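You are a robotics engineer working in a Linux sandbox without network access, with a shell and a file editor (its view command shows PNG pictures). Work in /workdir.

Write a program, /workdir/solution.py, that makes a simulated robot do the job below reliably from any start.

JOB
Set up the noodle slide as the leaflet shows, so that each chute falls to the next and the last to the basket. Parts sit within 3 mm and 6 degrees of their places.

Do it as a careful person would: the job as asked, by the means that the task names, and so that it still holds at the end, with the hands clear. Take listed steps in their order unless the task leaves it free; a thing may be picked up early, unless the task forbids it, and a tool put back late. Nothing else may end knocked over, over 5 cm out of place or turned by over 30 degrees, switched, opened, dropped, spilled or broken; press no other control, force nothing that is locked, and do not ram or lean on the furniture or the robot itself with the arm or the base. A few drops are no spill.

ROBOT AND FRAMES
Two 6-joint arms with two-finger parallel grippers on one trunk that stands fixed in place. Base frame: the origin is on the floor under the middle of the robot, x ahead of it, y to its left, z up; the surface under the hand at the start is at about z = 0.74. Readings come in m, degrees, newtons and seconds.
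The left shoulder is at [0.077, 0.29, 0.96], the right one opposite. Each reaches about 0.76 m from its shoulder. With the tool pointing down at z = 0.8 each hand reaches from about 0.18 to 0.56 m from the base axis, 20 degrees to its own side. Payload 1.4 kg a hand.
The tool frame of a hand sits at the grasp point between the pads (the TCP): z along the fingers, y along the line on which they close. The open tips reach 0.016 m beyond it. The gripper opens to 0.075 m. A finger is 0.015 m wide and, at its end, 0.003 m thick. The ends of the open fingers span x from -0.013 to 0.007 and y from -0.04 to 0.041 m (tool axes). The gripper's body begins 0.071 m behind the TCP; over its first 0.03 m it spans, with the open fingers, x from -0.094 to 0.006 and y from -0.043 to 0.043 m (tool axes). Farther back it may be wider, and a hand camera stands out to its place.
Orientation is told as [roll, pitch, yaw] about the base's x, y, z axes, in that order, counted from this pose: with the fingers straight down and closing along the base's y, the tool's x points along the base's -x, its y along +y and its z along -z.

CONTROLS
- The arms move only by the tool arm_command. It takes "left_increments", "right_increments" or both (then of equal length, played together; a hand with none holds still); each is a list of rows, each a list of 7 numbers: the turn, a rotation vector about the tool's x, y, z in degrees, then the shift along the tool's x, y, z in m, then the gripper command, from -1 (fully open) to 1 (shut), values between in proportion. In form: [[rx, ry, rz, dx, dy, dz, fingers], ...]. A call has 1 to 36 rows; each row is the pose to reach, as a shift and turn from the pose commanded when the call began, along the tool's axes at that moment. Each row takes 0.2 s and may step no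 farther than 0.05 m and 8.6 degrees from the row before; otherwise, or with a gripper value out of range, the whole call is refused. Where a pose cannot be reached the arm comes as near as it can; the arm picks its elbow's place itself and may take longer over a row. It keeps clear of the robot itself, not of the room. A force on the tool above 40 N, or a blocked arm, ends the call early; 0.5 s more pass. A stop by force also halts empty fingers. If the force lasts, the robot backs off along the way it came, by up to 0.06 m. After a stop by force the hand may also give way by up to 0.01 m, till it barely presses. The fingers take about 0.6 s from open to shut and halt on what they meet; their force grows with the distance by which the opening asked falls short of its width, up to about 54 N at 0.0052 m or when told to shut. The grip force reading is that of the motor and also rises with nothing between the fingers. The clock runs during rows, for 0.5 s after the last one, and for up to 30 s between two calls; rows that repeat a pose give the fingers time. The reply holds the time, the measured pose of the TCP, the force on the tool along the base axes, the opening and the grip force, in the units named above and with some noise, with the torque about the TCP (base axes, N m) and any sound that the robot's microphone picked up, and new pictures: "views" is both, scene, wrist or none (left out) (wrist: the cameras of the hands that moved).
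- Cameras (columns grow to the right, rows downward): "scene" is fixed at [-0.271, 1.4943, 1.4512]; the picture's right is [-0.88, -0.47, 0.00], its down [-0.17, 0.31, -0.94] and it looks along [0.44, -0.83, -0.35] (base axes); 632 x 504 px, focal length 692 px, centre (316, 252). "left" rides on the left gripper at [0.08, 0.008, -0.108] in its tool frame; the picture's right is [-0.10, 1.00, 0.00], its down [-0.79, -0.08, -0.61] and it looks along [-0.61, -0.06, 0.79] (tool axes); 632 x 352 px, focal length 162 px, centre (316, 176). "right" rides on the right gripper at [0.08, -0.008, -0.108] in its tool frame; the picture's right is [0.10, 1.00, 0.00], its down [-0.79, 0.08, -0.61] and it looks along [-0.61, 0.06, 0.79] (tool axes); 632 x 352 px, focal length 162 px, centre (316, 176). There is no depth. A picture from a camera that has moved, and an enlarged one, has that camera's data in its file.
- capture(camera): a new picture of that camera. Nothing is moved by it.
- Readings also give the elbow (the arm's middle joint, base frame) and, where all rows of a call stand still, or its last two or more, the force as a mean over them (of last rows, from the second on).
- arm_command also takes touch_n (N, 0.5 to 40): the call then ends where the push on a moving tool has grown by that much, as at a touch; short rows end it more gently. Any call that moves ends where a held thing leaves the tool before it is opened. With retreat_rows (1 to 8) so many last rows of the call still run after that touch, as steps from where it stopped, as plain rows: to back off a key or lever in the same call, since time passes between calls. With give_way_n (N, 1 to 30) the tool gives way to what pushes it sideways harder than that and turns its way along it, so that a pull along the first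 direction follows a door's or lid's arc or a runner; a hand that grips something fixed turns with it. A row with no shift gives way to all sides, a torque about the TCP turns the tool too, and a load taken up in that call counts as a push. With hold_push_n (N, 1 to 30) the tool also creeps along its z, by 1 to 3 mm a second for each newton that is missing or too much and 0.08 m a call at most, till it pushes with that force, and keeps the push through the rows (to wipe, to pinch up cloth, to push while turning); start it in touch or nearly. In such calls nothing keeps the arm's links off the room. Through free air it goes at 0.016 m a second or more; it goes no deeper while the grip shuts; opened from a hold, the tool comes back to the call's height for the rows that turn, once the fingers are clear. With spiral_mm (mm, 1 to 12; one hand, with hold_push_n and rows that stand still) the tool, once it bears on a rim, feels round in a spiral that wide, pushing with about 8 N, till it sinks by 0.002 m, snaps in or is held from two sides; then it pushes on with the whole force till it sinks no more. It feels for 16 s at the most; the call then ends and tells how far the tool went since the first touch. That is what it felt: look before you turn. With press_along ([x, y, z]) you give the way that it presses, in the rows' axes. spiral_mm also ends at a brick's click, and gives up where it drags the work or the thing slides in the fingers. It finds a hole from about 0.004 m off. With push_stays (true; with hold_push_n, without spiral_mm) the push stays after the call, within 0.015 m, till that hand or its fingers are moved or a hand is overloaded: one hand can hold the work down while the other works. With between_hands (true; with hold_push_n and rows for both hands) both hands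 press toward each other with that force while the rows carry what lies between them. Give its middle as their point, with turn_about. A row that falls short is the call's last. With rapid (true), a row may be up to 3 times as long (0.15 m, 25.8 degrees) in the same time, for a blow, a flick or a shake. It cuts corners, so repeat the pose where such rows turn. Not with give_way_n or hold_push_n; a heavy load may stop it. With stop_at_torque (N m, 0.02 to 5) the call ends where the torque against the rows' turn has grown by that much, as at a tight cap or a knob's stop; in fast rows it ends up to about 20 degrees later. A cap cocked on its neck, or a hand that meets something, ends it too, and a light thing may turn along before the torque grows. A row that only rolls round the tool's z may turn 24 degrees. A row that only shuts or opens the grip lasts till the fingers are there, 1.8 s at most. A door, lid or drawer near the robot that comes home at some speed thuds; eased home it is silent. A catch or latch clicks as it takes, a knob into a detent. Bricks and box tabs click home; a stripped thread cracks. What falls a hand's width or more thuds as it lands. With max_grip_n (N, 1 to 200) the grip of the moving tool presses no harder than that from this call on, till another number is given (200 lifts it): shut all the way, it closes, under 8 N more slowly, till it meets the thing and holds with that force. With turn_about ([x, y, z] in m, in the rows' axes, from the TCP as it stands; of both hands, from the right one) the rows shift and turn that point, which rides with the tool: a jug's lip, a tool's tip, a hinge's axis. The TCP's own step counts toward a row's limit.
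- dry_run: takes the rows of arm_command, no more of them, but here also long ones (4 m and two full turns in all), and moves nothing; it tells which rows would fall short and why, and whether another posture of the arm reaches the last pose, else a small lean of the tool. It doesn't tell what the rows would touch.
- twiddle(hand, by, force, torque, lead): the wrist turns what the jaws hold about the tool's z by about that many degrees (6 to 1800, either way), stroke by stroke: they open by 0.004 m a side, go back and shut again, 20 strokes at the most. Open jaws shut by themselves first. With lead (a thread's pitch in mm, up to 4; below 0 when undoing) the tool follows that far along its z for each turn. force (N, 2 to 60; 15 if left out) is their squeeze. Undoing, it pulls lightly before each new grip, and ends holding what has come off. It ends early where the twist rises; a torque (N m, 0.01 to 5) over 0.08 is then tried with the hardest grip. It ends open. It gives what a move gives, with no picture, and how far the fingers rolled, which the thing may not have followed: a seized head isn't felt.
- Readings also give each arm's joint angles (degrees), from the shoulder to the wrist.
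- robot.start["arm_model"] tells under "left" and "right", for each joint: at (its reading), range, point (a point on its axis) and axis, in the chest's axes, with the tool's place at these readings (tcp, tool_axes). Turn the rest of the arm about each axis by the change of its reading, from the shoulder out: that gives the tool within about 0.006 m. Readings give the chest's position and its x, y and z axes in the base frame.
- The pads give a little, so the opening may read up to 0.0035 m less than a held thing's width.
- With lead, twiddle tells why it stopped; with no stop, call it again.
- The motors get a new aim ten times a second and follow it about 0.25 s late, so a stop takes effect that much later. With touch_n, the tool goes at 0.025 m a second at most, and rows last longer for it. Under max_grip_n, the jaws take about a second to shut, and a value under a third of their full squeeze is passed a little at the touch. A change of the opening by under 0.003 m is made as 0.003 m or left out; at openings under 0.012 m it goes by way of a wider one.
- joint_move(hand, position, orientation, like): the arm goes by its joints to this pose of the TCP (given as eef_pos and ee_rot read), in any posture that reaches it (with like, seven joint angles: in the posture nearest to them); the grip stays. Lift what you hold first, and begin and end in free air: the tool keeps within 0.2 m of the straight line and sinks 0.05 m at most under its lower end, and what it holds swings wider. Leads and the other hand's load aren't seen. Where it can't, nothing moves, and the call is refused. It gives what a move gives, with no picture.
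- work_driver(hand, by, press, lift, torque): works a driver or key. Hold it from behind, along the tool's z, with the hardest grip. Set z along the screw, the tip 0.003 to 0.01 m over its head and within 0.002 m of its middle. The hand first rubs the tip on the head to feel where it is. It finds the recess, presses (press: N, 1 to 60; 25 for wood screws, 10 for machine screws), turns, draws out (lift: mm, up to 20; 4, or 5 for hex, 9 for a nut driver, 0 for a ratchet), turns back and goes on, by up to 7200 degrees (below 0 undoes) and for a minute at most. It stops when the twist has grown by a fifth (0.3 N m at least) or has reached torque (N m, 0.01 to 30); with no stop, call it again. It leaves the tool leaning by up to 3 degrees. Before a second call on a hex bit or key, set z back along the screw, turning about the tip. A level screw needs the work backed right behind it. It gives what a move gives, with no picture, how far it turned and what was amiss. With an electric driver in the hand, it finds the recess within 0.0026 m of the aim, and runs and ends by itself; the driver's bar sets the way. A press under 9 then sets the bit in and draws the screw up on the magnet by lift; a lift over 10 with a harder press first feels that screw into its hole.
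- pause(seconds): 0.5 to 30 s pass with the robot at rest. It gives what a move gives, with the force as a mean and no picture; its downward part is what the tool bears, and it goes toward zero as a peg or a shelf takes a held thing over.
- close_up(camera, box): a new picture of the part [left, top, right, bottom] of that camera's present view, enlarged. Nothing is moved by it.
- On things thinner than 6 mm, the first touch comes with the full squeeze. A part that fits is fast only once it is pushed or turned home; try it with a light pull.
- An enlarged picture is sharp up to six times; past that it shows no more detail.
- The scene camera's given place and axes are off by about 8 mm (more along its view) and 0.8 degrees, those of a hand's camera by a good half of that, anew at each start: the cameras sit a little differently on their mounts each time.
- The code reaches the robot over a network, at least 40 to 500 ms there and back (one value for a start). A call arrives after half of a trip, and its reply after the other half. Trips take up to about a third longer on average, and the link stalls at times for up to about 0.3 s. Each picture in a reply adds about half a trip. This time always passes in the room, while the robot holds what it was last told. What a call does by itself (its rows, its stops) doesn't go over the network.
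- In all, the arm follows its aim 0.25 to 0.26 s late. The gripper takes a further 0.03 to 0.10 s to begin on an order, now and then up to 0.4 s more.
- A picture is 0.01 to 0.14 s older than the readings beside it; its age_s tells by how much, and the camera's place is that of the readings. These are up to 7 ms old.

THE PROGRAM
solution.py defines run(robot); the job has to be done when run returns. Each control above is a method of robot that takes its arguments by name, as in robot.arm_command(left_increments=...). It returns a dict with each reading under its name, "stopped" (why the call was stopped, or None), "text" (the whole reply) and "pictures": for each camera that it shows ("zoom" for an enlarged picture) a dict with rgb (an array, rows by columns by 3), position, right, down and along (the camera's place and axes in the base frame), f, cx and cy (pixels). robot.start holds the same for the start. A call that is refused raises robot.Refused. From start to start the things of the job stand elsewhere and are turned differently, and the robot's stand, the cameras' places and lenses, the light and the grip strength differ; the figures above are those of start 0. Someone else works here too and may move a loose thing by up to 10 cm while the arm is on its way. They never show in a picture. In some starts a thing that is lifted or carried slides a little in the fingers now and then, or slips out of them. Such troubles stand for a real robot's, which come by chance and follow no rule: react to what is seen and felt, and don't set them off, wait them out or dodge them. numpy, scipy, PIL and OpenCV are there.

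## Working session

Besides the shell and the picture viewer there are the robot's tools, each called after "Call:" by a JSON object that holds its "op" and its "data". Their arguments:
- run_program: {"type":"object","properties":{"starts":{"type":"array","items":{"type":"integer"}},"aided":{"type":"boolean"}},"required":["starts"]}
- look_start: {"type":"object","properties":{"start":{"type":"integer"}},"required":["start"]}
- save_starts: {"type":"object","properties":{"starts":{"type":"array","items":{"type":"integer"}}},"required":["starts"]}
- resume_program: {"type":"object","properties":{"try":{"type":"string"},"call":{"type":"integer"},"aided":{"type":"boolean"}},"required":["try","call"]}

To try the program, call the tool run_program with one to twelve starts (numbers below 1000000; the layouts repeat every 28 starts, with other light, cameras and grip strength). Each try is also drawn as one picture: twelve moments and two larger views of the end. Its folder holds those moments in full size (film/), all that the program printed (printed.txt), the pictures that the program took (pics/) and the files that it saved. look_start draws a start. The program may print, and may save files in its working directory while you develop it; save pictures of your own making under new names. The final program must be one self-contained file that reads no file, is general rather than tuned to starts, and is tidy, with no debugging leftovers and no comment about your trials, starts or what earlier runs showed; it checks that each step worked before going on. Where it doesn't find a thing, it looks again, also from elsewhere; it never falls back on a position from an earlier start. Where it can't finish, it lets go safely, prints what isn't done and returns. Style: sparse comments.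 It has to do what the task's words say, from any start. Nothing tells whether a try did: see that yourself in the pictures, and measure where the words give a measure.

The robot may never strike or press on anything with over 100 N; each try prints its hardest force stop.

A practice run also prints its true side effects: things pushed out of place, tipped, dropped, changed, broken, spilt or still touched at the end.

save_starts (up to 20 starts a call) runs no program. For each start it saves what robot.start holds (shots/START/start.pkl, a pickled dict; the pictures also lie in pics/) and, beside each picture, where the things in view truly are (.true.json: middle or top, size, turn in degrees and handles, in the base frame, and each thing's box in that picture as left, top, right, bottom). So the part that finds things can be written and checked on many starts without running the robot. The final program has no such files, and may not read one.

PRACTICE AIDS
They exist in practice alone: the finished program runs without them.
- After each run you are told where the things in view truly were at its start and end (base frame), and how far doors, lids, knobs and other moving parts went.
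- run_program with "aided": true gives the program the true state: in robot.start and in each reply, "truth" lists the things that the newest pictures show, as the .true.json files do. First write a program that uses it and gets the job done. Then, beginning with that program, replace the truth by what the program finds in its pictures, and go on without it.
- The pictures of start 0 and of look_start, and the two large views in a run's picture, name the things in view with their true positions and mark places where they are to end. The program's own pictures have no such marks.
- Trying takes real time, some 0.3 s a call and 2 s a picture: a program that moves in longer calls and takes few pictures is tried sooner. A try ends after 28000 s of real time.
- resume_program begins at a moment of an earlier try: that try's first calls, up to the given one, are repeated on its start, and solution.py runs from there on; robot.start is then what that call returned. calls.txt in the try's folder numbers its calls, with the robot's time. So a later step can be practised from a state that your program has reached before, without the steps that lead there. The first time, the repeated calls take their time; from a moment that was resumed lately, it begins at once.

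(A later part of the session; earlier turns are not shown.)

```bash
cd /workdir && cat src/parts.py src/seek.py
```

```text
# ---------------------------------------------------------------- the hand (mm)

OPEN = 0.075
FINGER = np.array([(-72, -93, 19, 12), (-64, -93, 21, 12), (-48, -59, 19, 8), (-35, -45, 14, 7), (-20, -31, 7.5, 6),
                   (-2, -19, 4, 4), (15, -6.5, 2, 2)])  # z, x of the back edge, thickness in front and behind


def fingers_shape(width):
    lofts, y = [], 500 * width
    for s in 1, -1:
        rings = np.array([[(6, s * y, z), (6, s * (y + front), z), (x, s * (y + back), z), (x, s * y, z)][::s]
                          for z, x, front, back in FINGER])
        lofts.append(loft([np.tile(rings[0].mean(0), (4, 1)), *rings, np.tile(rings[-1].mean(0), (4, 1))], BLACK))
    return Shape(*lofts)


PALM = Shape(squared([(0, 0, -96), (50, 46, -96), (50, 46, -70), (0, 0, -70)], BLACK, (-42, 0)),
             turned([(0, -210), (32, -210), (32, -96), (0, -96)], BLACK, (-44, 0), n=8))
CAMERA_HOUSING = Shape(turned([(0, -139), (17, -129), (17, -111), (0, -101)], BLACK, (89, 0), n=8))


def hand_balls(width):
    """Centres and radii, with some room to spare, of balls that fill the hand."""
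    balls = [(x, y, -82, 18) for x in (-81, -56, -31, -7) for y in (-30, -10, 10, 30)]
    balls += [(-44, 0, z, 35) for z in (-115, -145, -175)] + [(-80, 0, -112, 22), (89, 9, -120, 18), (89, -9, -120, 18)]
    balls += [(x, 0, -123, 12) for x in (0, 20, 40, 60)]
    for z in 14, 8, 1, -7, -16, -27, -39, -52, -64:
        back, r = np.interp(z, FINGER[:, 0], FINGER[:, 1]), max(np.interp(z, FINGER[:, 0], FINGER[:, 2]) / 2, 1.5)
        for x in np.linspace(6 - r, back + r, int((6 - back) / max(7, 1.8 * r)) + 1):
            balls += [(x, s * (500 * width + r), z, r + 2 - z / 35) for s in (1, -1)]
    balls = np.array(balls) / 1000
    return balls[:, :3], balls[:, 3]


# ----------------------------------------------------------------- the toy (mm)

TABLE, DECK = 0.74, 22
PEGS = (-35, -70), (-95, 25), (0, 85)
RECESSES = (-28, 7.5), (42, 7.5), (112, 7.5)
PUMP_POCKET, BASKET_POCKET = (120, 85, 21, 26), (90, -70, 44.25, 29.7)
RECESS_DEPTH, POCKET_DEPTH, PEG_HEIGHT = 8, 16, 12
POST_HEIGHT, PUMP_HEIGHT, RISER_HEIGHT = 50, 50, 205
TROUGH = pose(about(EY, rad(5)), (0, 0, 0.03565))


def base_shape():
    a = np.arange(24) * math.pi / 12
    circle = np.c_[np.cos(a), np.sin(a)]
    square = np.array([(1, -1), (1, 0), (1, 1), (0, 1), (-1, 1), (-1, 0), (-1, -1), (0, -1)])
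    lofts, holes = [squared([(0, 0, 3), (150, 118, 3), (150, 118, DECK), (0, 0, DECK)], BLUE, ghost=[2])], []
    lofts += [peg(6, DECK, DECK + PEG_HEIGHT, GREEN, BLUE, at) for at in PEGS]
    for at in RECESSES:
        floor = DECK - RECESS_DEPTH
        lofts.append(turned([(25, DECK), (24, DECK), (24, floor), (0, floor)], BLUE, at, ghost=[0]))
        holes.append(circle * 24.3 + at)
    for x, y, a, b in PUMP_POCKET, BASKET_POCKET:
        floor = DECK - POCKET_DEPTH
        lofts.append(squared([(a + 1, b + 1, DECK), (a, b, DECK), (a, b, floor), (0, 0, floor)], BLUE, (x, y), [0]))
        holes.append(square * (a, b) + (x, y))
    return Shape(*lofts, pierced(square * (150, 118), holes, DECK, BLUE))


def chute_shape():
    a = np.linspace(0, math.pi, 15)

    def bowl(r):
        return np.r_[[(-r, 8)], np.c_[-r * np.cos(a), -r * np.sin(a)], [(r, 8)]]

    def ring(section, x):
        return 1000 * apply(TROUGH, np.c_[np.full(len(section), x), section] / 1000)

    def wall(outer, inner, x):
        return ring(np.r_[bowl(outer), [(18.8, 8)], bowl(inner)[::-1], [(-18.8, 8)]], x)

    def seam(x, way):
        rings = [ring(np.r_[bowl(r), bowl(r)[::-1]], x) for r in (20, 18.8, 17)]
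        return loft(rings[::way], [GREEN, CREAM][::way], ghost=[0, 1])

    dam, hub = bowl(17.01), np.zeros((17, 2))
    return Shape(loft([wall(18.8, 18.8, -85), wall(20, 17, -85), wall(20, 17, 85), wall(18.8, 18.8, 85)],
                      [[GREEN] * 17 + [CREAM] * 18 + [GREEN]] * 3), seam(-85, 1), seam(85, 1),
                 loft([ring(hub, -84.99), ring(dam, -84.99), ring(dam, -81.5), ring(hub, -81.5)], CREAM),
                 turned([(0, 0), (14, 0), (14, 17.6)], GREEN))


def chute_walls():
    staves = [solid(85, 3.5, -20, -17, frame=TROUGH @ pose(about(EX, rad(a)))) for a in range(-80, 81, 20)]
    sides = [solid(85, 1.5, -3, 8, at=(0, y), frame=TROUGH) for y in (-18.5, 18.5)]
    return staves + sides + [solid(1.75, 17, -15, 8, at=(-83.25, 0), frame=TROUGH), rod(14, 0, 17)]


def spout_shape():
    section = [(2.8, 14.1), (5, 15), (5.9, 17.2), (5.9, 22.8), (5, 25), (2.8, 25.9)]
    section += [(-y, z) for y, z in section[::-1]]
    return Shape(turned([(0, 0), (10.9, 0), (10.9, 25.8), (10.3, 27.2), (8.9, 27.8), (0, 27.8)], YELLOW),
                 turned([(0, 0), (4.9, 0), (7.35, 3.9), (7.35, 24.5), (6.6, 26.3), (4.85, 27), (0, 27)], YELLOW, (51.8, 0)),
                 loft([[(x, y, z) for y, z in section] for x in (7.5, 49)], YELLOW), sharp=False)


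def grasps(points, width, headings, best_lean, side_leans=(0,), backs=(0, 6), spares=(17,), frame=np.eye(4), cost=0):
    """Rows of: tool pose in the part's frame, width there, opening to come with, cost, whether too rough for fitting."""
    choices = grid(range(len(points)), range(len(backs)), range(len(spares)), headings, np.arange(-120, 121, 7.5), side_leans)
    (k, b, s), (heading, lean, side) = choices[:, :3].astype(int).T, choices[:, 3:].T
    tools = frame @ pose(hand_axes(rad(heading), rad(lean), rad(side)), np.array(points)[k] / 1000)
    tools = tools @ pose(p=np.outer(np.array(backs)[b], -EZ / 1000))
    total = cost + 0.3 * k + 0.7 * b + 2.5 * s + ((lean - best_lean) / 40) ** 2 + np.minimum((side / 20) ** 2, 1)
    return tools, np.full(len(k), width / 1000), np.minimum((width + np.array(spares)[s]) / 1000, OPEN), total, np.full(len(k), cost >= ROUGH)


class Kind:
    """`turns`: how many ways round it looks alike. `ups`: which of its directions may point up when it lies still."""

    def __init__(self, name, shape, solids, turns, ups=(EZ,), yaws=(0, 360), floor=0, paints=None):
        self.name, self.shape, self.solids, self.yaws, self.round = name, shape, solids, rad(yaws), turns > 4
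        self.turns, self.floor = upright((0, 0, 0), np.arange(turns) * 2 * math.pi / turns), floor / 1000
        self.rests = [self.resting(Rotation.align_vectors([EZ], [up])[0].as_matrix()) for up in ups]
        self.paints = paints or sorted(set(shape.paint))
        self.core, self.skin = self.dots(0.6, 0.02), self.dots(1, 0.016)

    def resting(self, R):
        """The pose, turned so, that stands on the origin."""
        return pose(R, -(R @ self.shape.middle) * (1, 1, 0) - (self.shape.points @ R[2]).min() * EZ)

    def dots(self, scale, gap):
        dots = np.concatenate([apply(frame, grid(*[np.linspace(-h, h, int(2 * h / gap) + 2)
                                                   for h in scale * (half - 0.3 * corner * (EX + EY))]))
                               for frame, half, corner in self.solids])
        return dots[(np.abs(dots - self.shape.middle) < self.shape.high - self.shape.middle + 0.025).all(1)]

    def fitted(self, entry, slack, force, *families, untouched=slice(0), walls=None, wobble=0.15):
        """`entry`: how deep it goes into its place; `slack`: how far off it may be as it enters (mm)."""
        self.entry, self.slack, self.force, self.pegged = entry / 1000, slack / 1000, force, entry == PEG_HEIGHT
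        self.play = np.r_[[0.0002 if self.pegged else self.slack] * 2, 0.0001, rad([wobble, wobble, 2.5])]
        tools, widths, openings, costs, rough = (np.concatenate(column) for column in zip(*families))
        free = np.zeros(len(tools), bool)
        for opening in np.unique(openings):
            centres, radii = hand_balls(opening)
            free[openings == opening] = clearance(apply(tools[openings == opening], centres), radii, walls or self.solids) > 0
        pads = np.array([(x, s, z) for z in range(-20, 16, 5) for s in (500, -500) for x in (6, np.interp(z, FINGER[:, 0], FINGER[:, 1]))])
        pads = pads * np.where([0, 1, 0], widths[:, None, None], 1) / 1000
        free &= clearance(apply(tools, pads), 0, self.solids[untouched]) > -0.0005
        self.grasps, self.widths, self.openings, self.costs, self.rough = (a[free] for a in (tools, widths, openings, costs, rough))
        keys = np.round((self.turns[:, None] @ self.grasps).reshape(len(self.turns), -1, 16) @ np.sqrt(np.arange(2, 18)), 7)
        self.family = np.unique(keys.min(0), return_inverse=True)[1]
        return self


def tray(name, paint, *beside):
    a = rad(np.arange(4)[:, None] * 90 + [0, 30, 60, 90]).ravel()
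    centres, ways = np.repeat([(1, 1), (-1, 1), (-1, -1), (1, -1)], 4, 0) * (98, 148), np.c_[np.cos(a), np.sin(a)]
    rings = [np.c_[centres * (r > 0) + r * ways, np.full(16, z)] for r, z in ((0, 0), (14, 0), (17, 10), (15, 13), (10, 5), (0, 5))]
    rims = [solid(4, 165, 0, 13, at=(s * 111, 0)) for s in (1, -1)] + [solid(115, 4, 0, 13, at=(0, s * 161)) for s in (1, -1)]
    return Kind(name, Shape(loft(rings, paint), sharp=False), [solid(115, 165, 0, 5), *rims, *beside], 1, yaws=(-25, 25), floor=5)


def leaflet():
    slant = pose(about(EY, rad(28)))
    rings = [1000 * apply(slant, np.array([(x, -y, z), (x, y, z), (-x, y, z), (-x, -y, z)]) / 1000)
             for x, y, z in ((0, 0, 0), (1, 210, 0), (1, 210, 297), (0, 0, 297))]
    return Kind('leaflet', Shape(loft(rings, WHITE)), [solid(8, 212, 0, 300, at=(4, 0), frame=slant)], 1,
                yaws=(-30, 30), paints=[OTHER])


ROUND, CROSSWISE, ROUGH = np.arange(0, 360, 15), np.array([0, 180]), 4
SIDES, ALL_FACES = [EZ, EY, -EY, -EZ], [EZ, EX, EY, -EZ]
ALONG_TROUGH = TROUGH @ pose(about(EY, math.pi / 2))
BASE = Kind('base', base_shape(), [solid(150, 118, -20, DECK)] + [solid(6, 6, DECK, DECK + PEG_HEIGHT, at=at) for at in PEGS],
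            1, floor=DECK)
CLOTHS = solid(150, 150, 0, 60, at=(0, -355))
FIXTURES = tray('red tray', RED, CLOTHS), tray('brown tray', BROWN), leaflet()
POST = Kind('post', Shape(turned([(0, 0), (13.5, 0), (13.1, 6), (13.1, 40), (13.55, 50), (0, 50)], GREEN),
                          peg(6, 50, 62, CREAM, GREEN)), [rod(13.5, 0, 50), solid(6, 6, 50, 62)], 4, [EZ, EX]
            ).fitted(PEG_HEIGHT, 1.7, 200, grasps([(0, 0, 22), (0, 0, 30)], 26, ROUND, 22, spares=(17, 9)))
CUP = Kind('cup', Shape(turned([(0, 0), (21.2, 0), (27.2, 49.8), (24.45, 49.8), (19, 5), (0, 5)], [OTHER] * 2 + [NAVY] * 3)),
           [rod(24, 0, 25), rod(27, 25, 50)], 24, [EZ, (1, 0, 0.12), -EZ], paints=[NAVY]
           ).fitted(RECESS_DEPTH, 1.8, 25, grasps([(0, 0, 38)], 53, ROUND, 10, spares=(17, 10)))
DISH = Kind('dish', Shape(turned([(0, 0), (22.5, 0), (22.5, 24), (19.8, 24), (19.8, 15), (0, 15)], [OTHER] * 2 + [WHITE] * 2 + [OTHER])),
            [rod(22.5, 0, 24)], 24, paints=[GREEN]
            ).fitted(RECESS_DEPTH, 1.5, 30, grasps([(0, 0, 27)], 45, ROUND, 5, backs=[0]))
PUMP = Kind('pump', Shape(squared([(0, 0, 0), (20, 24.8, 0), (20, 24.8, 50), (5, 5, 50), (5, 5, 38), (0, 0, 38)], WHITE)),
            [solid(20, 25, 0, 50)], 2, ALL_FACES
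            ).fitted(POCKET_DEPTH, 1.0, 40, grasps([(0, 0, 36), (0, 10, 36), (0, -10, 36)], 40, CROSSWISE + 90, 15, spares=(17, 9)),
                     grasps([(0, 0, 36), (8, 0, 36), (-8, 0, 36)], 50, CROSSWISE, 15, spares=(17, 9)))
BASKET = Kind('basket', Shape(squared([(0, 0, 0), (42.5, 28, 0), (42.5, 28, 38), (39.5, 25, 38), (39.5, 25, 3), (0, 0, 3)], WHITE)),
              [solid(42.5, 28, 0, 38)], 2, ALL_FACES
              ).fitted(POCKET_DEPTH, 1.7, 30, grasps([(0, 0, 36), (15, 0, 36), (-15, 0, 36)], 56, CROSSWISE, 10, backs=[0]),
                       grasps([(41, 0, 28), (-41, 0, 28)], 3, CROSSWISE + 90, 10, backs=[0], cost=4),
                       grasps([(0, 26.5, 28), (0, -26.5, 28)], 3, CROSSWISE, 10, backs=[0], cost=4),
                       walls=[solid(42.5, 28, 0, 3)] + [wall for s in (1, -1) for wall in (
                           solid(1.5, 28, 0, 38, at=(41 * s, 0)), solid(42.5, 1.5, 0, 38, at=(0, 26.5 * s)))])
ON_AXIS = [(x, 0, 0) for x in (0, 20, -20, 40, -40)]
CHUTE = Kind('chute', chute_shape(),
             [rod(14, 0, 18), solid(7, 20, -85, 85, at=(-1, 0), frame=ALONG_TROUGH), solid(14, 19.5, -85, 85, 14, (6, 0), ALONG_TROUGH)],
             1, [TROUGH[:3, :3] @ up if up is not EZ else up for up in (EZ, (0, 1, 0.17), (0, -1, 0.17), -EZ)]
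             ).fitted(PEG_HEIGHT, 1.7, 200, grasps(ON_AXIS, 40, CROSSWISE, 10, frame=TROUGH),
                      grasps(ON_AXIS, 41, CROSSWISE, 10, (-20, -10, 10, 20), backs=[-1], frame=TROUGH),
                      grasps([(0, 0, -4), (0, 0, -1)], 28, CROSSWISE + 90, 120, (-15, 0, 15), (8,), frame=pose(about(EX, math.pi)), cost=ROUGH),
                      grasps([(0, 0, 22)], 44.5, CROSSWISE, 10, (-98, -90, -82, 82, 90, 98), (10, 15), cost=ROUGH),
                      grasps([(x, y, 11) for x in (0, 40, -40) for y in (18.5, -18.5)], 3.5, CROSSWISE, 10, (-12, 0, 12), [0],
                             frame=TROUGH, cost=ROUGH + 1),
                      grasps([(-83.25, y, z) for y, z in ((0, 6), (4, 8), (-4, 8))], 3, CROSSWISE + 90, 20, backs=(0, 4),
                             frame=TROUGH, cost=ROUGH + 2), walls=chute_walls())
RISER = Kind('riser', Shape(turned([(0, 12), (7.5, 12), (7.5, 193), (0, 193)], WHITE), peg(4.5, 193, 205, WHITE, WHITE),
                            squared([(0, 0, 0), (3, 3, 0), (4.5, 4.5, 2.3), (4.5, 4.5, 12)], WHITE)),
             [rod(7.5, 0, 205)], 4, [EZ, EX]
             ).fitted(PEG_HEIGHT, 1.6, 200, grasps([(0, 0, z) for z in (70, 95, 120, 145, 170)], 15, ROUND, 50, backs=(0, 11)), wobble=4)
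SPOUT = Kind('spout', spout_shape(), [rod(11, 0, 28), rod(7.5, 0, 27, (52, 0)), solid(26, 6, 14, 26, at=(26, 0))], 1, SIDES
             ).fitted(PEG_HEIGHT, 1.6, 200, grasps([(0, 0, 20)], 22, np.arange(0, 360, 7.5), 20, backs=(0, 7, 10, 13), spares=(17, 9)),
                      grasps([(24.2, 0, 17)], 70, CROSSWISE + 90, 20, backs=(0, 7), cost=2),
                      untouched=slice(1, 3), wobble=5)
STOCK = {PUMP: 1, BASKET: 1, CUP: 2, DISH: 1, POST: 6, CHUTE: 3, RISER: 1, SPOUT: 1}


class Part(Body):
    def __init__(self, kind, T):
        super().__init__(T, kind.shape)
        self.kind, self.home = kind, None

    def solids(self):
        return placed(self.kind.solids, self.place())


class Slot:
    """Where a part belongs: on the base, or on the part in an earlier slot."""

    def __init__(self, name, kind, on=None, at=(0, 0), z=0, yaw=0):
        self.name, self.kind, self.on, self.part = name, kind, on, None
        self.T = upright(np.r_[at, z] / 1000, rad(yaw))
        self.home = self.T if on is None else on.home @ self.T


def leaflet_steps():
    pump = Slot('pump', PUMP, None, PUMP_POCKET[:2], DECK - POCKET_DEPTH)
    steps = [pump, Slot('basket', BASKET, None, BASKET_POCKET[:2], DECK - POCKET_DEPTH)]
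    steps += [Slot(kind.name, kind, None, at, DECK - RECESS_DEPTH) for kind, at in zip((CUP, CUP, DISH), RECESSES[1:] + RECESSES[:1])]
    towers = [Slot('post', POST, None, at, DECK) for at in PEGS]
    steps += towers
    for name, yaw in ('lowest chute', 0), ('middle chute', -90), ('highest chute', 180):
        steps.append(Slot(name, CHUTE, towers[0], z=POST_HEIGHT, yaw=yaw))
        towers = [Slot('post', POST, below, z=POST_HEIGHT) for below in towers[1:]]
        steps += towers
    riser = Slot('riser', RISER, pump, z=PUMP_HEIGHT - PEG_HEIGHT)
    return steps + [riser, Slot('spout', SPOUT, riser, z=RISER_HEIGHT - PEG_HEIGHT, yaw=180)]


# ------------------------------------------------------------- finding things

def sharpness(difference, level):
    contrast = difference / (6 + 0.07 * level)
    return contrast ** 2 / (1 + contrast ** 2)


class Survey:
    """Several views laid over each other on level planes: where edges and paints agree, something stands."""
    CELL, LAYER, BINS, TOP = 0.0025, 0.006, 8, 0.07

    def __init__(self, views, low, high):
        self.views, self.layers = views, {}
        self.cells = np.stack(np.meshgrid(*[np.arange(a, b, self.CELL) for a, b in zip(low, high)], indexing='ij'), -1)
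        self.size = self.cells.shape[:2]
        self.likeness, self.clear = [likeness(v.smooth, v.grey) for v in views], []
        for view in views:
            clear = np.ones(view.rgb.shape[:2], np.float32)
            for body in view.screen:
                for triangle in view.project(apply(body.place(), body.shape.tris)):
                    cv2.fillConvexPoly(clear, triangle.astype(np.int32), 0)
            self.clear.append(cv2.erode(clear, np.ones((9, 9)), borderValue=0))

    def showing(self, part):
        return [view for view in self.views if view.inside(view.project(apply(part.T, part.shape.middle)), -60)]

    def sights(self, z):
        """For each view: the block of cells it shows at this height, their pixels, and how much it counts there."""
        points = np.dstack([self.cells, np.full(self.size, z)])
        for k, view in enumerate(self.views):
            pixels, eye = view.project(points).astype(np.float32), view.camera.place()[:3, 3]
            weight = cv2.remap(self.clear[k], pixels, None, cv2.INTER_NEAREST) * ramp(norm(points - eye), 0.75, 0.3)
            for block in ndimage.find_objects((weight > 0).astype(int)):
                yield k, block, points[block], np.ascontiguousarray(pixels[block]), weight[block].astype(np.float32)

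    def layer(self, n):
        """Maps of edges in each direction, then of each paint; from 0 to 255."""
        if n not in self.layers:
            total, count = np.zeros(self.size + (self.BINS + PAINTS,), np.float32), np.full(self.size, 0.02, np.float32)
            turn = np.arange(self.BINS) * math.pi / self.BINS
            for k, block, _, pixels, weight in self.sights(TABLE + n * self.LAYER):
                rgb = cv2.remap(self.views[k].smooth, pixels, None, cv2.INTER_LINEAR, borderMode=cv2.BORDER_REPLICATE)
                gx, gy = (cv2.Sobel(rgb, -1, *order, scale=0.25) for order in ((0, 1), (1, 0)))
                way = np.arctan2(2 * (gx * gy).sum(2), (gx * gx - gy * gy).sum(2)) / 2
                steep = norm(np.hypot(gx, gy))
                edges = sharpness(steep, rgb.mean(2))[..., None] * np.cos(way[..., None] - turn, dtype=np.float32) ** 12
                edges = cv2.dilate(edges * (steep > 0.6 * cv2.dilate(steep, np.ones((3, 3))))[..., None], np.ones((3, 3)))
                paints = self.likeness[k][tuple(np.clip(pixels + 0.5, 0, self.views[k].size - 1).astype(int).T[::-1])].swapaxes(0, 1)
                paints[..., OTHER] = np.minimum(edges[..., :3].max(2), edges[..., 3:6].max(2))
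                total[block] += weight[..., None] * np.dstack([np.maximum(edges - 0.5 * np.roll(edges, self.BINS // 2, 2), 0), paints])
                count[block] += weight
            self.layers[n] = np.ascontiguousarray(np.moveaxis(255 * total / count[..., None], 2, 0), np.uint8)
        return self.layers[n]

    def gather(self, points, channels, level):
        """The mean of the maps at these offsets from every cell."""
        total, (w, h) = np.zeros(self.size, np.uint16), self.size
        for (i, j), z, channel in zip(np.round(points[:, :2] / self.CELL).astype(int), points[:, 2], channels):
            if abs(i) < w and abs(j) < h:
                maps = self.layer(round((level + z - TABLE) / self.LAYER))[:, max(i, 0):w + min(i, 0), max(j, 0):h + min(j, 0)]
                total[max(-i, 0):w + min(-i, 0), max(-j, 0):h + min(-j, 0)] += maps[channel].max(0)
        return total / np.float32(255 * len(points))

    def scores(self, kind, rest, level):
        """How well the thing's outline from above and its paint suit each cell, for some yaws."""
        above = View(dict(rgb=np.zeros((400, 400, 3)), f=2000, cx=200, cy=200), Body(pose(np.diag([1, -1, -1]), 3 * EZ)), None)
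        body = Body(rest, kind.shape)
        outline = Outline(above, body, [body], 3)
        rim, core = apply(rest, outline.P), apply(rest, kind.core)
        some = np.flatnonzero(outline.rim & (rim[:, 2] < self.TOP))
        some, core = some[::len(some) // 80 + 1], core[core[:, 2] < self.TOP]
        rim, core, ways = rim[some], core[::len(core) // 40 + 1], np.arctan2(-outline.normal[some, 1], outline.normal[some, 0])
        span = np.diff(kind.yaws)[0] / (len(kind.turns) if abs(rest[2, 2]) > 0.99 else 1)
        yaws = kind.yaws[0] + np.linspace(0, span, int(span * norm(rim[:, :2]).max() / 0.006) + 2)[:-1]
        paints = [[self.BINS + p for p in kind.paints]] * len(core)
        for yaw in yaws:
            bins = np.round((ways + yaw) * self.BINS / math.pi).astype(int)[:, None] % self.BINS
            R = about(EZ, yaw)
            yield yaw, self.gather(rim @ R.T, bins, level) * self.gather(core @ R.T, paints, level)

    def poles(self, radius, level):
        """How much each cell looks like the foot of a white pole."""
        total, count = np.zeros(self.size, np.float32), np.full(self.size, 3, np.float32)
        for z in np.arange(0.03, 0.18, 0.025):
            for k, block, points, _, weight in self.sights(level + z):
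                view = self.views[k]
                across = unit(np.cross(points - view.camera.place()[:3, 3], EZ))
                inner, outer = (radius - 0.002) * across, (radius + 0.002) * across
                a, b, c, d, middle, above = (
                    cv2.remap(view.smooth, view.project(points + step).astype(np.float32), None, cv2.INTER_LINEAR)
                    for step in (-outer, -inner, inner, outer, 0, 0.012 * EZ))
                sides = np.minimum(sharpness(norm(a - b), b.mean(2)), sharpness(norm(d - c), c.mean(2)))
                even = 1 - sharpness(norm(middle - above), middle.mean(2))
                pole = sides * even * likeness(middle, view.grey)[..., WHITE] * ramp(np.minimum(b, c).mean(2) / (middle.mean(2) + 1), 0.3, 0.6)
                total[block] += weight * cv2.dilate(pole, np.ones((3, 3)))
                count[block] += weight
        yield 0.0, total / count

    def guesses(self, kind, rest, level):
        """The likeliest places, each with a score and its likeliest poses."""
        standing = kind is RISER and rest[2, 2] > 0.9
        yaws, scores = zip(*(self.poles(kind.shape.high[0], level) if standing else self.scores(kind, rest, level)))
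        scores = ndimage.gaussian_filter(np.array(scores), (0, 0.7, 0.7))
        best = scores.max(0)
        peaks = np.argwhere((best == ndimage.maximum_filter(best, 9)) & (best > 0.1))
        for i, j in peaks[np.argsort(-best[tuple(peaks.T)])[:80]]:
            near = scores[:, max(i - 4, 0):i + 5, max(j - 4, 0):j + 5]
            by_yaw = near.max((1, 2))
            tops = np.flatnonzero((by_yaw == ndimage.maximum_filter(by_yaw, 5, mode='wrap')) & (by_yaw > 0.7 * best[i, j]))
            tops = tops[np.argsort(-by_yaw[tops])[:2]]
            cells = [np.unravel_index(near[k].argmax(), near.shape[1:]) + np.maximum((i - 4, j - 4), 0) for k in tops]
            yield best[i, j], [upright((*self.cells[tuple(c)], level), yaws[k]) @ rest for k, c in zip(tops, cells)]


def level_at(points, things):
    """The height of the highest floor under these points."""
    return TABLE + max([t.kind.floor for t in things
                        if (np.abs(apply(inv(t.T), points)[..., :2]) < t.shape.high[:2]).all(-1).any()] + [0])


def overlap(part, things):
    points = apply(part.place(), part.kind.core)
    return max([np.mean(distance(points, block) < 0.001) for thing in things if thing is not part
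                for block in thing.solids() if not thing.kind.floor or thing.kind is BASE] + [0])


def settle(views, things, part, starts, doubt, reaches):
    """Moves a part to the best fit from several starts."""
    tries, bodies = [], [t for t in things if t is not part] + [part]
    for part.T in starts:
        fit(views, bodies, [part], [part], doubt, reaches)
        tries.append((part.detail, dict(vars(part))))
    vars(part).update(max(tries, key=lambda t: t[0])[1])
    return part


def tumble(views, things, part):
    """Tries a part as leaning on something. Gives the doubt that goes with that, if it then suits the views better."""
    before, floor = dict(vars(part)), apply(part.T, part.shape.points)[:, 2].min()
    place, doubt = np.r_[apply(part.T, part.shape.middle)[:2], floor], level_doubt(part.T, [0.008, 0.008, 0.005], [12, 12, 15])
    tips = rot(np.r_[grid(*[[-0.35, 0, 0.35]] * 2, [0]), grid(*[[-0.12, 0.12]] * 2, [0])])
    settle(views, things, part, [moved(part.kind.resting(R @ part.T[:3, :3]), place) for R in tips], doubt, (20, 10, 5, 3))
    if part.detail > before['detail'] + 0.06 and apply(part.T, part.shape.points)[:, 2].min() > TABLE - 0.005:
        return doubt
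    vars(part).update(before)


def candidates(survey, things, kind, rest, height, most):
    for score, starts in survey.guesses(kind, rest, height):
        part = Part(kind, starts[0])
        centre = apply(part.T, kind.shape.middle)
        level = level_at(centre if kind in STOCK else apply(part.T, kind.core), things)
        starts = [moved(T, (level - height) * EZ) for T in starts]
        part.T = starts[0]
        if abs(level - height) < 0.01 and overlap(part, things) < 0.1 and (level == TABLE or kind in STOCK):
            doubt = level_doubt(part.T, [0.006, 0.006, 0.002], [1.5, 1.5, 15])
            yield settle(survey.showing(part), things, part, starts, doubt, (10, 5, 3))
            most -= 1
            if not most:
                return


def find(survey, things, kind, count, enough):
    """Adds up to `count` things of a kind; it is sought lying in other ways, on the base or leaning only if need be."""
    found, parts = [], []

    def accept(least):
        parts.sort(key=lambda part: -part.match)
        for part in parts:
            if len(found) < count and part.match > least and part.seen > 30 and part not in found and overlap(part, found) < 0.1:
                found.append(part)

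    for rests, height in (kind.rests[:1], 0.003), (kind.rests[1:], 0.003), (kind.rests * (kind in STOCK), BASE.floor):
        if len(found) < count:
            parts += [part for rest in rests for part in candidates(survey, things + found, kind, rest, TABLE + height, count - len(found) + 3)]
            accept(0.75)
    if len(found) < count and kind in STOCK:
        for part in [part for part in parts if part not in found and overlap(part, found) < 0.1][:count - len(found) + 3]:
            tumble(survey.showing(part), things + found, part)
    accept(enough)
    say('find', kind.name, *['%.2f%s%s' % (p.match, where(p.T), '*' * (p in found)) for p in parts[:count + 2] if p.match > 0.4])  #DBG
    things += found
```

```bash
cd /workdir && cat src/kin.py src/shape.py src/colour.py
```

```text
"""Sets up the noodle slide: finds the parts by their shapes, then fits them one by one."""
import contextlib
import math

import cv2
import numpy as np
from numpy.linalg import inv
from scipy import ndimage, spatial
from scipy.sparse import csgraph
from scipy.spatial.transform import Rotation

# ---------------------------------------------------------------- geometry

rad, deg = np.radians, np.degrees
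EX, EY, EZ = np.eye(3)
TOOL_DOWN = np.diag([-1.0, 1.0, -1.0])
CORNERS = np.array([(x, y, z) for x in (-1, 1) for y in (-1, 1) for z in (-1, 1)])


def rot(v):
    v = np.asarray(v, float)
    return Rotation.from_rotvec(v.reshape(-1, 3)).as_matrix().reshape(v.shape[:-1] + (3, 3))


def about(axis, angle):
    return rot(np.multiply.outer(angle, axis))


def rotvec(T):
    return Rotation.from_matrix(T[..., :3, :3]).as_rotvec()


def pose(R=np.eye(3), p=(0, 0, 0)):
    T = np.zeros(np.broadcast_shapes(np.shape(R)[:-2], np.shape(p)[:-1]) + (4, 4))
    T[..., :3, :3], T[..., :3, 3], T[..., 3, 3] = R, p, 1
    return T


def shift(x=0.0, y=0.0, z=0.0):
    return pose(p=(x, y, z))


def upright(p, yaw=0.0):
    return pose(about(EZ, yaw), p)


def apply(T, P):
    return np.asarray(P, float) @ T[..., :3, :3].swapaxes(-1, -2) + (T[..., None, :3, 3] if T.ndim > 2 else T[:3, 3])


def norm(v):
    return np.linalg.norm(v, axis=-1)


def unit(v):
    return np.asarray(v, float) / np.maximum(norm(v)[..., None], 1e-12)


def ramp(x, zero, one):
    return np.clip((x - zero) / (one - zero), 0, 1)


def wrap(a, period=2 * math.pi):
    return (a + period / 2) % period - period / 2


def yaw_of(T):
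    return np.arctan2(T[..., 1, 0] - T[..., 0, 1], T[..., 0, 0] + T[..., 1, 1])


def tilt_of(T):
    return np.arccos(np.clip(T[..., 2, 2], -1, 1))


def moved(T, d):
    return pose(T[..., :3, :3], T[..., :3, 3] + d)


def nudge(T, d):
    return T @ pose(rot(d[..., 3:]), d[..., :3])


def offset(A, B):
    D = inv(A) @ B
    return np.concatenate([D[..., :3, 3], rotvec(D)], -1)


def blend(A, B, s):
    return nudge(A, np.multiply.outer(s, offset(A, B)))


def hand_axes(heading, lean, side_lean=0.0):
    """Fingers down, leant forward by `lean`, forward being `heading`."""
    return about(EZ, heading) @ about(EX, side_lean) @ about(-EY, lean) @ TOOL_DOWN


def grid(*axes):
    return np.stack(np.meshgrid(*axes, indexing='ij'), -1).reshape(-1, len(axes))


# -------------------------------------------------------------- kinematics

class Chain:
    """One arm. Angles in radians; zero is upper arm upright, forearm and tool level."""
    UPPER, FORE, FORE_BEND = 0.264, math.hypot(0.245, 0.06), math.atan2(0.245, 0.06)
    LINK, TOOL, OFFSET, SHOULDER = 0.074, 0.1663, 0.044, 0.02
    LOW = rad([-148, -88, -70, -88, -88, -118])
    HIGH = rad([148, 118, 85, 88, 88, 118])
    AXES = np.array([EZ, EY, EY, EY, -EZ, EX])
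    POINTS = np.array([[0, 0, 0], [0.02, 0, 0], [0.02, 0, 0.264], [0.265, 0, 0.324],
                       [0.339, 0, 0.324], [0.339, 0, 0.324]])
    HOME = pose(np.array([[0, 0, 1.0], [0, 1, 0], [-1, 0, 0]]), (0.5053, 0, 0.28))

    def __init__(self, sign):
        self.root = np.array([0.06, 0.3 * sign, 0.96])

    def links(self, q):
        T, out = pose(p=self.root), []
        for axis, point, angle in zip(self.AXES, self.POINTS, np.moveaxis(q, -1, 0)):
            R = about(axis, angle)
            T = T @ pose(R, point - R @ point)
            out.append(T)
        return out

    def fk(self, q):
        return self.links(q)[-1] @ self.HOME

    def jacobian(self, q):
        """The tool's motion, in its own axes, for each joint's."""
        links = self.links(q)
        local = inv(links[-1] @ self.HOME) @ links
        axes = np.einsum('nij,nj->ni', local[:, :3, :3], self.AXES)
        points = apply(local, self.POINTS[:, None])[:, 0]
        return np.c_[np.cross(points, axes), axes].T

    def ik(self, T, longest=np.inf):
        """Joint angles for tool poses; not numbers beyond the arm's length, unless `longest` holds the elbow bent."""
        x, y, z, p = np.moveaxis(T[..., :3, :], -1, 0)
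        wx, wy, wz = np.moveaxis(p - self.TOOL * z - self.OFFSET * x - self.root, -1, 0)
        q1 = np.arctan2(wy, wx)
        c, s = np.cos(q1), np.sin(q1)
        q5 = np.arcsin(np.clip(s * z[..., 0] - c * z[..., 1], -1, 1))
        pitch = np.arctan2(-z[..., 2], c * z[..., 0] + s * z[..., 1])
        r, h = np.hypot(wx, wy) - self.SHOULDER - self.LINK * np.cos(pitch), wz + self.LINK * np.sin(pitch)
        k = (r * r + h * h - self.UPPER ** 2 - self.FORE ** 2) / (2 * self.UPPER * self.FORE)
        k = np.minimum(k, longest)
        bend = np.arccos(np.where(np.abs(k) < 1, k, np.nan))
        q2 = np.arctan2(r, h) - np.arctan2(self.FORE * np.sin(bend), self.UPPER + self.FORE * k)
        q3 = bend - self.FORE_BEND
        up = np.stack([c * np.sin(pitch), s * np.sin(pitch), np.cos(pitch)], -1)
        q6 = np.arctan2((y * up).sum(-1), -(x * up).sum(-1))
        return np.stack([q1, q2, q3, wrap(pitch - q2 - q3), q5, q6], -1)

    def margin(self, q):
        return np.nan_to_num(np.minimum(q - self.LOW, self.HIGH - q).min(-1), nan=-1.0)


# ------------------------------------------------------------------ shapes

PAINTS = 10
OTHER, GREEN, CREAM, WHITE, BLUE, NAVY, YELLOW, RED, BROWN, BLACK = range(PAINTS)


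class Shape:
    """Triangles, which hide things, and edges, which are sought in pictures."""

    def __init__(self, *lofts, sharp=True):
        self.tris, self.paint, self.ends, self.normals, self.inward, self.sides = (
            np.concatenate(column) for column in zip(*lofts))
        bend = (self.normals[:, 0] * self.normals[:, 1]).sum(1)
        self.crease = (bend < math.cos(rad(28))) & sharp | (self.sides[:, 0] != self.sides[:, 1])
        self.points = np.unique(self.tris.reshape(-1, 3), axis=0)
        self.low, self.high = self.points.min(0), self.points.max(0)
        self.middle = (self.low + self.high) / 2


def loft(rings, paint, ghost=()):
    """Skin over rings (mm). Ghost bands only lend their direction to the edges."""
    A = np.asarray(rings, float) / 1000
    B = np.roll(A, -1, 1)
    bands, n = len(A) - 1, A.shape[1]
    paint = np.asarray(paint)
    paint = np.broadcast_to(paint[:, None] if paint.ndim == 1 else paint, (bands, n))
    normal = unit(np.cross(B[1:] - A[:-1], A[1:] - B[:-1]))
    centre = (A[:-1] + B[:-1] + A[1:] + B[1:]) / 4
    real = np.array([k not in ghost for k in range(bands)])
    tris = np.concatenate([np.stack([A[:-1], B[:-1], B[1:]], 2)[real],
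                           np.stack([A[:-1], B[1:], A[1:]], 2)[real]]).reshape(-1, 3, 3)
    tri_paint = np.concatenate([paint[real]] * 2).ravel()
    solid = norm(np.cross(tris[:, 1] - tris[:, 0], tris[:, 2] - tris[:, 0])) > 1e-10

    def pairs(F):
        F = F.reshape(bands, n, -1)
        both = [np.stack([F[:-1], F[1:]], 2), np.stack([np.roll(F, 1, 1), F], 2)[real]]
        return np.concatenate(both).reshape(-1, 2, F.shape[-1])

    ends = np.concatenate([np.stack([A[1:-1], B[1:-1]], 2), np.stack([A[:-1], A[1:]], 2)[real]]).reshape(-1, 2, 3)
    along = unit(ends[:, 1] - ends[:, 0])[:, None]
    inward = pairs(centre) - ends[:, :1]
    inward = unit(inward - along * (inward * along).sum(2, keepdims=True))
    keep = norm(ends[:, 1] - ends[:, 0]) > 1e-5
    return tris[solid], tri_paint[solid], ends[keep], pairs(normal)[keep], inward[keep], pairs(paint)[keep, :, 0]


def turned(profile, paint, at=(0, 0), ghost=(), n=32):
    a = np.arange(n) * 2 * math.pi / n
    return loft([np.c_[at[0] + r * np.cos(a), at[1] + r * np.sin(a), np.full(n, z)] for r, z in profile], paint, ghost)


def squared(profile, paint, at=(0, 0), ghost=()):
    corners = ((1, -1), (1, 1), (-1, 1), (-1, -1))
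    return loft([[(at[0] + i * x, at[1] + j * y, z) for i, j in corners] for x, y, z in profile], paint, ghost)


def peg(half, foot, top, paint, around, at=(0, 0)):
    tip, neck = half - 1.5, top - 2.3
    profile = [(half + 1, half + 1, foot), (half, half, foot), (half, half, neck), (tip, tip, top), (0, 0, top)]
    return squared(profile, [around] + [paint] * 3, at, ghost=[0])


def pierced(outer, holes, z, paint):
    """A level face (mm) with convex holes."""
    points = np.concatenate([outer] + holes)
    tris = points[spatial.Delaunay(points).simplices]
    for hole in holes:
        tris = tris[spatial.Delaunay(hole).find_simplex(tris.mean(1)) < 0]
    tris = np.concatenate([tris, np.full((len(tris), 3, 1), z)], 2) / 1000
    none = np.zeros((0, 2, 3))
    return tris, np.full(len(tris), paint), none, none, none, np.zeros((0, 2), int)


def cast(origin, rays, tris):
    """Nearest triangle along each ray: its distance in ray lengths, and its index."""
    a, b, c = (tris[:, i] - origin for i in range(3))
    planes = np.stack([np.cross(a, b), np.cross(b, c), np.cross(c, a)])
    volume = (planes[0] * c).sum(1)
    u, v, w = rays.astype(np.float32) @ (planes * np.where(volume < 0, -1, 1)[:, None]).transpose(0, 2, 1).astype(np.float32)
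    inside = (u >= 0) & (v >= 0) & (w >= 0) & (np.abs(volume) > 1e-13)
    reach = np.where(inside, np.abs(volume).astype(np.float32) / np.maximum(u + v + w, 1e-20), np.inf)
    nearest = reach.argmin(1)
    return reach[np.arange(len(rays)), nearest], nearest


def solid(half_x, half_y, bottom, top, corner=0.0, at=(0, 0), frame=np.eye(4)):
    """A block (mm) with rounded upright corners, for keeping clear of."""
    return (frame @ pose(p=np.r_[at, (bottom + top) / 2] / 1000),
            np.array([half_x, half_y, (top - bottom) / 2]) / 1000, corner / 1000)


def rod(radius, bottom, top, at=(0, 0)):
    return solid(radius, radius, bottom, top, radius, at)


def placed(solids, T):
    return [(T @ frame, half, corner) for frame, half, corner in solids]


def distance(points, block):
    frame, half, corner = block
    q = np.abs((points - frame[:3, 3]) @ frame[:3, :3]) - half
    x, y, z = q[..., 0] + corner, q[..., 1] + corner, q[..., 2]
    flat = np.hypot(np.maximum(x, 0), np.maximum(y, 0)) + np.minimum(np.maximum(x, y), 0) - corner
    return np.hypot(np.maximum(flat, 0), np.maximum(z, 0)) + np.minimum(np.maximum(flat, z), 0)


def clearance(centres, radii, solids, most=0.03):
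    """The least gap between each row of balls and the solids."""
    least, middle = np.full(len(centres), most), centres.mean(1)
    size = (norm(centres - middle[:, None]) + radii).max(1)
    for block in solids:
        near = np.flatnonzero((distance(middle, block) - size < least) & (least > -0.005))
        least[near] = np.minimum(least[near], (distance(centres[near], block) - radii).min(1))
    return least


# ----------------------------------------------------------------- colours

def chroma(rgb):
    level = np.log(np.asarray(rgb, np.float32) + 8)
    return level[..., ::2] - level[..., 1:2]


def grey_of(rgb):
    """The camera's colour cast, from the pale things in a whole picture."""
    c = chroma(rgb[::3, ::3]).reshape(-1, 2)
    pale = (np.abs(c).max(1) < 0.25) & (rgb[::3, ::3].mean(2).ravel() > 110)
    if pale.sum() < 200:
        return np.array([0.02, -0.06], np.float32)
    c = c[pale]
    return np.median(c[c[:, 1] > np.percentile(c[:, 1], 50)], 0)


def likeness(rgb, grey):
    """How much each colour looks like each paint, from 0 to 1; the paint is the last axis."""
    c = chroma(rgb) - grey
    hue, depth = np.degrees(np.arctan2(c[..., 1], c[..., 0])), np.hypot(c[..., 0], c[..., 1])
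    light = np.asarray(rgb, np.float32).mean(-1)

    def near(middle, half, soft=8):
        return ramp(np.abs(wrap(hue - middle, 360)), half + soft, half)

    out = np.zeros(hue.shape + (PAINTS,), np.float32)
    out[..., GREEN] = near(-118, 21, 6) * ramp(depth, 0.15, 0.35)
    out[..., CREAM] = near(-80, 17) * ramp(depth, 0.03, 0.10) * ramp(depth, 1.1, 0.8) * ramp(light, 25, 50)
    out[..., WHITE] = np.maximum(ramp(depth, 0.2, 0.1), near(-30, 28) * ramp(depth, 0.42, 0.3)) * ramp(light, 45, 85)
    out[..., BLUE] = near(168, 26) * ramp(depth, 0.05, 0.14) * ramp(light, 8, 20)
    out[..., NAVY] = near(72, 60) * ramp(depth, 0.12, 0.3)
    out[..., YELLOW] = near(-74, 12) * ramp(depth, 0.65, 0.95) * ramp(light, 15, 35)
    out[..., RED] = near(-12, 11) * ramp(depth, 0.35, 0.6)
    out[..., BROWN] = near(-42, 12) * ramp(depth, 0.2, 0.35) * ramp(light, 150, 110)
    out[..., BLACK] = ramp(depth, 0.4, 0.25) * ramp(light, 125, 85)
    return out
```

```bash
cd /workdir && tail -n 95 solution.py | cut -c1-220; ls runs | tail -30; cat tmp/ed.py
```

```text
import numpy as np
from scipy.spatial.transform import Rotation
def run(robot):
    log=open('log.txt','w'); S={'open':0.0}
    def P(R=np.eye(3),p=(0,0,0)): T=np.eye(4); T[:3,:3]=R; T[:3,3]=p; return T
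    def things(T): return [t for v in (T.values() if isinstance(T,dict) else [T]) for t in (v['things'] if isinstance(v,dict) else v)]
    r0=robot.capture(camera='scene'); g={t['name']:t for t in things(r0['truth'])}; yaw=np.radians(g['noodle slide base']['yaw']); N=-np.array([np.cos(yaw),np.sin(yaw),0]); A=np.cross([0,0,1],N)
    r=robot.pause(seconds=0.5); side='right' if r['right_width']<0.03 else 'left'
    H=P(Rotation.from_euler('xyz',r[side+'_ee_rot'],degrees=True).as_matrix()@np.diag([-1,1,-1.]),r[side+'_eef_pos']); S['T']=H
    def lean():
        g={t['name']:t for t in things(S['r']['truth'])}; d=1000*(np.array(g['riser pipe']['centre'])-g['water pump']['centre']); h=1000*(np.array(S['r'][side+'_eef_pos'])-H[:3,3])
        S['l']=d@N,d@A
        return '%.0f,%.0f t%d[%.1f %.1f %.1f]'%(d@N,d@A,g['riser pipe']['tilt'],h@N,h@A,h[2])
    def to(T,n=5,rest=3):
        D=np.linalg.inv(S['T'])@T; d=np.r_[np.degrees(Rotation.from_matrix(D[:3,:3]).as_rotvec()),D[:3,3]]; S['T']=T
        S['r']=robot.arm_command(**{side+'_increments':[[*(d*min(1,(k+1)/n)).tolist(),1-2*S['open']/0.075] for k in range(n+rest)]})
    def tilted(a,b=0,dz=0,nose=0):
        c=H[:3,3]-(0,0,0.205); R=Rotation.from_rotvec(np.radians(a*A-b*N)).as_matrix(); c2=H[:3,3]-(0,0,0.02); R2=Rotation.from_rotvec(np.radians(nose*A)).as_matrix()
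        return P(R,c-R@c+(0,0,dz/1000))@P(R2,c2-R2@c2)@H
    def say(*a): print(*a,file=log,flush=True)
    def servo(T,n,tol=0.0007,gain=0.6):
        for _ in range(n):
            h=np.array(S['r'][side+'_eef_pos'])-T[:3,3]
            if np.linalg.norm(h)<tol: break
            to(P(p=-gain*h)@S['T'],2,2)
    def toward(T,n=8):
        b=S['T'][:3,3]-S['g'][:3,3]; S['g']=T; to(P(p=b*0.5)@T,n)
    to(H,1); S['g']=H; say('begin',side,lean())
    for back,end,nose,dz in [(6,0,0,0),(6,0,3,0),(6,0.3,3,0),(6,0.3,0,0),(6,-0.3,3,0),(7,0,3,0),(7,0,0,0),(6,0,3,-1),(6,0,3,1),(6,0,0,1)]*2:
        toward(tilted(-back,0,dz+0.5)); servo(tilted(-back,0,dz+0.5),1); out=[lean()]
        toward(tilted(-1.5,0,dz,nose)); servo(S['g'],1)
        toward(tilted(end-0.5,0,dz,nose),4); servo(S['g'],1)
        toward(tilted(end,0,dz,nose),3); servo(S['g'],4); out.append(lean())
        S['open']=0.04; to(S['T'],1); robot.pause(seconds=5); to(S['T'],1); out.append('| '+lean())
        l=S['l']; toward(tilted(l[0]*0.56,l[1]*0.56,0,3.7)); servo(S['g'],3)
        S['open']=0; to(S['T'],1,5); w=S['r'][side+'_width']; toward(tilted(2.5,0,0,3.7)); a=lean(); toward(tilted(0,0,0,0)); servo(S['g'],2)
        say(back,end,nose,dz,*out,'  regrip',w,a[:8],lean()[:8])
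019_start13
019_start4
019_start5
019_start9
020_start0
020_start1
020_start13
020_start4
020_start5
020_start7
021_start0
021_start1
021_start10
021_start13
021_start4
021_start5
021_start6
021_start7
022_start4
023_start4
024_start10
024_start11
024_start12
024_start2
024_start3
024_start6
024_start8
024_start9
025_start2
026_start2
def sub(f,a,b,n=1):
    s=open(f'/workdir/src/{f}.py').read(); assert s.count(a)>=1,(f,a); open(f'/workdir/src/{f}.py','w').write(s.replace(a,b) if n==0 else s.replace(a,b,n))
def between(f,a,b,new):
    s=open(f'/workdir/src/{f}.py').read(); i=s.index(a); j=s.index(b,i) if b else len(s); open(f'/workdir/src/{f}.py','w').write(s[:i]+new+s[j:])
```

```bash
cd /workdir && grep -n -E "chute|tight|inspect|wide" runs/024_start6/log.txt | cut -c1-190 | grep -v -E "post|cup" | sed -n 1,60p
```

```text
54:[57 p27 118s] find chute 0.87(636 293 738 y-159 t3)* 0.81(380 208 745 y92 t9)* 0.76(455 205 745 y-89 t2)* 0.42(456 237 746 y-89 t3)
64:[59 p28 154s]   inspect 0.99 175 [ 0.3  0.6 -0.3  0.3  0.3  0.3] (540 -330 745 y26 t0) ERR(0 1 -0 y0 t0/0)
100:[95 p40 208s]   inspect 0.99 251 [-0.3  3.2 -2.7  1.1 -0.1 -0.2] (460 372 743 y92 t0) ERR(-4 -2 -2 y-1 t0/0)
101:[96 p41 209s]   near chute 0.5 351
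161:[155 p57 287s]   inspect 0.97 169 [-2.4 -1.5  0.6 -0.8  0.6 -6.4] (448 -534 745 y4 t1) ERR(-2 -1 -1 y4 t1/0)
202:[192 p70 337s]   inspect 0.96 198 [-1.6 -2.3 -0.6 -0.4  0.6  1.3] (385 -472 745 y3 t1) ERR(-3 -2 0 y2 t1/0)
256:[239 p87 395s]   inspect 0.98 210 [-4.   0.4 -3.1  0.1  1.1  0.5] (374 370 744 y5 t0) ERR(-3 0 -1 y3 t0/0)
257:[240 p88 395s]   near chute 0.61 492
301:[284 p100 452s]   tight 0.77 0.63
302:[284 p100 453s]   inspect 0.77 136 [-1.6  0.8  0.7  0.   0.4  1. ] (456 -340 746 y27 t1) ERR(-3 0 1 y1 t1/0)
340:[317 p113 493s]   inspect 0.88 158 [-2.   0.1  0.8  0.2  0.5 -1.4] (378 -280 747 y0 t1) ERR(-3 -1 2 y0 t0/0)
380:[356 p126 546s]   tight 0.76 0.62
381:[356 p126 546s]   inspect 0.76 185 [-2.3 -0.1  0.4  0.1  0.4 -0.2] (378 -340 747 y0 t1) ERR(-4 -1 2 y0 t0/0)
419:[392 p138 588s]   aim 8 lowest chute left 0.1 (455 205 745 y-89 t2) lean 18.86 40.0 False
422:[395 p139 592s]   tight 0.71 0.69
423:[395 p139 593s]   inspect 0.71 386 [-0.1 -3.2 -1.8 -1.8  1.   0.2] (452 205 743 y-89 t1) ERR(-4 -1 -2 y-1 t1/0)
424:[396 p140 594s]   near chute 0.72 448
425:[396 p140 594s] PICK 8 lowest chute left 0.1 (452 205 743 y-88 t1) lean 17.67 40.0 False
431:[403 p142 601s] put lowest chute slot 0.26
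452:[426 p151 631s]   stock lowest chute 0.74 837
453:[426 p151 631s]   seated? lowest chute [ 0.5 -0.6  0.1  0.   0.2 -0. ] 0.72 838 ERR(-1 0 1 y0 t0/0)
457:[429 p152 636s]   tight 0.74 0.61
458:[429 p152 637s]   inspect 0.74 140 [-2.3  0.5  1.5 -0.4  0.2 -3.5] (445 -448 747 y10 t1) ERR(-4 -1 2 y-4 t0/0)
498:[466 p165 682s]   tight 0.79 0.63
499:[466 p165 683s]   inspect 0.79 159 [-2.1 -0.4  0.1  0.2  0.6  3.3] (378 -400 747 y1 t1) ERR(-5 -1 2 y0 t0/0)
530:[497 p177 719s]   aim 11 middle chute left 0.25 (636 293 738 y-159 t3) lean 32.17 40.0 False
533:[500 p178 723s]   inspect 0.96 359 [ 0.3 -0.5 -1.  -0.7  0.4 -0.2] (636 293 737 y-159 t3) ERR(-4 1 -4 y0 t2/2)
534:[500 p178 723s] PICK 11 middle chute left 0.25 (636 293 736 y-159 t2) lean 32.66 40.0 False
540:[507 p180 730s] put middle chute slot 0.17
658:[618 p207 892s] SETBACK the chute does not go in
659:[619 p207 893s] put middle chute slot 0.17
678:[640 p216 916s]   stock middle chute 0.88 780
679:[640 p216 916s]   seated? middle chute [ 0.3  0.1  0.1 -0.2  0.3  0.6] 0.87 788 ERR(-1 1 1 y0 t0/0)
683:[643 p217 920s]   inspect 0.87 134 [-1.7 -0.1 -0.  -0.2  0.2 -0.6] (528 -400 745 y26 t1) ERR(-4 -1 0 y1 t1/0)
716:[676 p229 961s]   aim 13 highest chute right 2.32 (380 208 745 y92 t9) lean 51.78 41.0 False
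718:[678 p230 964s]   tight 0.56 0.52
719:[678 p230 966s]   inspect 0.8 396 [ 3.3  2.1  5.3  6.8 -0.4 -0.8] (378 210 751 y91 t12) ERR(-2 2 6 y179 t12/0)
720:[678 p230 967s] PICK 13 highest chute left 2.3 (377 210 751 y91 t12) lean 49.44 41.0 False
723:[681 p231 973s]   wide 0.64 0.59
728:[686 p232 977s] put highest chute slot 6.51
832:[783 p259 1109s] put highest chute (374 209 746 y92 t12) 0.52
840:[792 p260 1122s]   aim 13 highest chute right 2.94 (374 209 746 y92 t12) lean 50.65 41.0 False
843:[795 p261 1128s]   tight 0.75 0.56
844:[795 p261 1129s]   inspect 0.75 396 [-0.8 -2.3  3.5 -0.7 -1.   0.5] (376 208 749 y92 t12) ERR(-5 0 3 y180 t12/0)
845:[795 p261 1129s] PICK 13 highest chute left 3.02 (376 207 750 y92 t13) lean 41.1 41.0 False
852:[803 p263 1139s] put highest chute (371 209 746 y92 t12) 0.8
861:[813 p264 1151s]   aim 13 highest chute right 2.59 (371 209 746 y92 t12) lean 51.35 41.0 False
864:[816 p265 1156s]   tight 0.75 0.56
865:[816 p265 1157s]   inspect 0.75 397 [-1.5 -1.2  2.8  0.3 -0.7  0.8] (373 207 748 y92 t13) ERR(-6 1 3 y-180 t13/0)
866:[816 p265 1157s] PICK 13 highest chute right 3.07 (372 207 749 y92 t13) lean 51.93 41.0 False
873:[824 p267 1164s] put highest chute slot 3.73
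1168:[1113 p294 1623s] SETBACK the chute does not go in
1169:[1114 p294 1627s] put highest chute (451 -300 745 y0 t0) 0.08
1177:[1123 p295 1641s]   aim 13 highest chute right 1.84 (451 -300 745 y0 t0) lean 43.66 41.0 False
1179:[1125 p296 1643s]   tight 0.84 0.59
1180:[1125 p296 1644s]   inspect 0.84 219 [ -7.4  -3.   -0.8   0.8  -0.  179. ] (443 -303 744 y179 t1) ERR(-9 1 -0 y-1 t0/0)
1181:[1125 p296 1644s] PICK 13 highest chute right 4.92 (443 -303 744 y179 t1) lean 20.09 41.0 False
1183:[1127 p297 1646s]   wide 0.55 0.5
1189:[1133 p298 1652s] put highest chute slot 4.94
1210:[1156 p307 1695s]   stock highest chute 0.74 864
```

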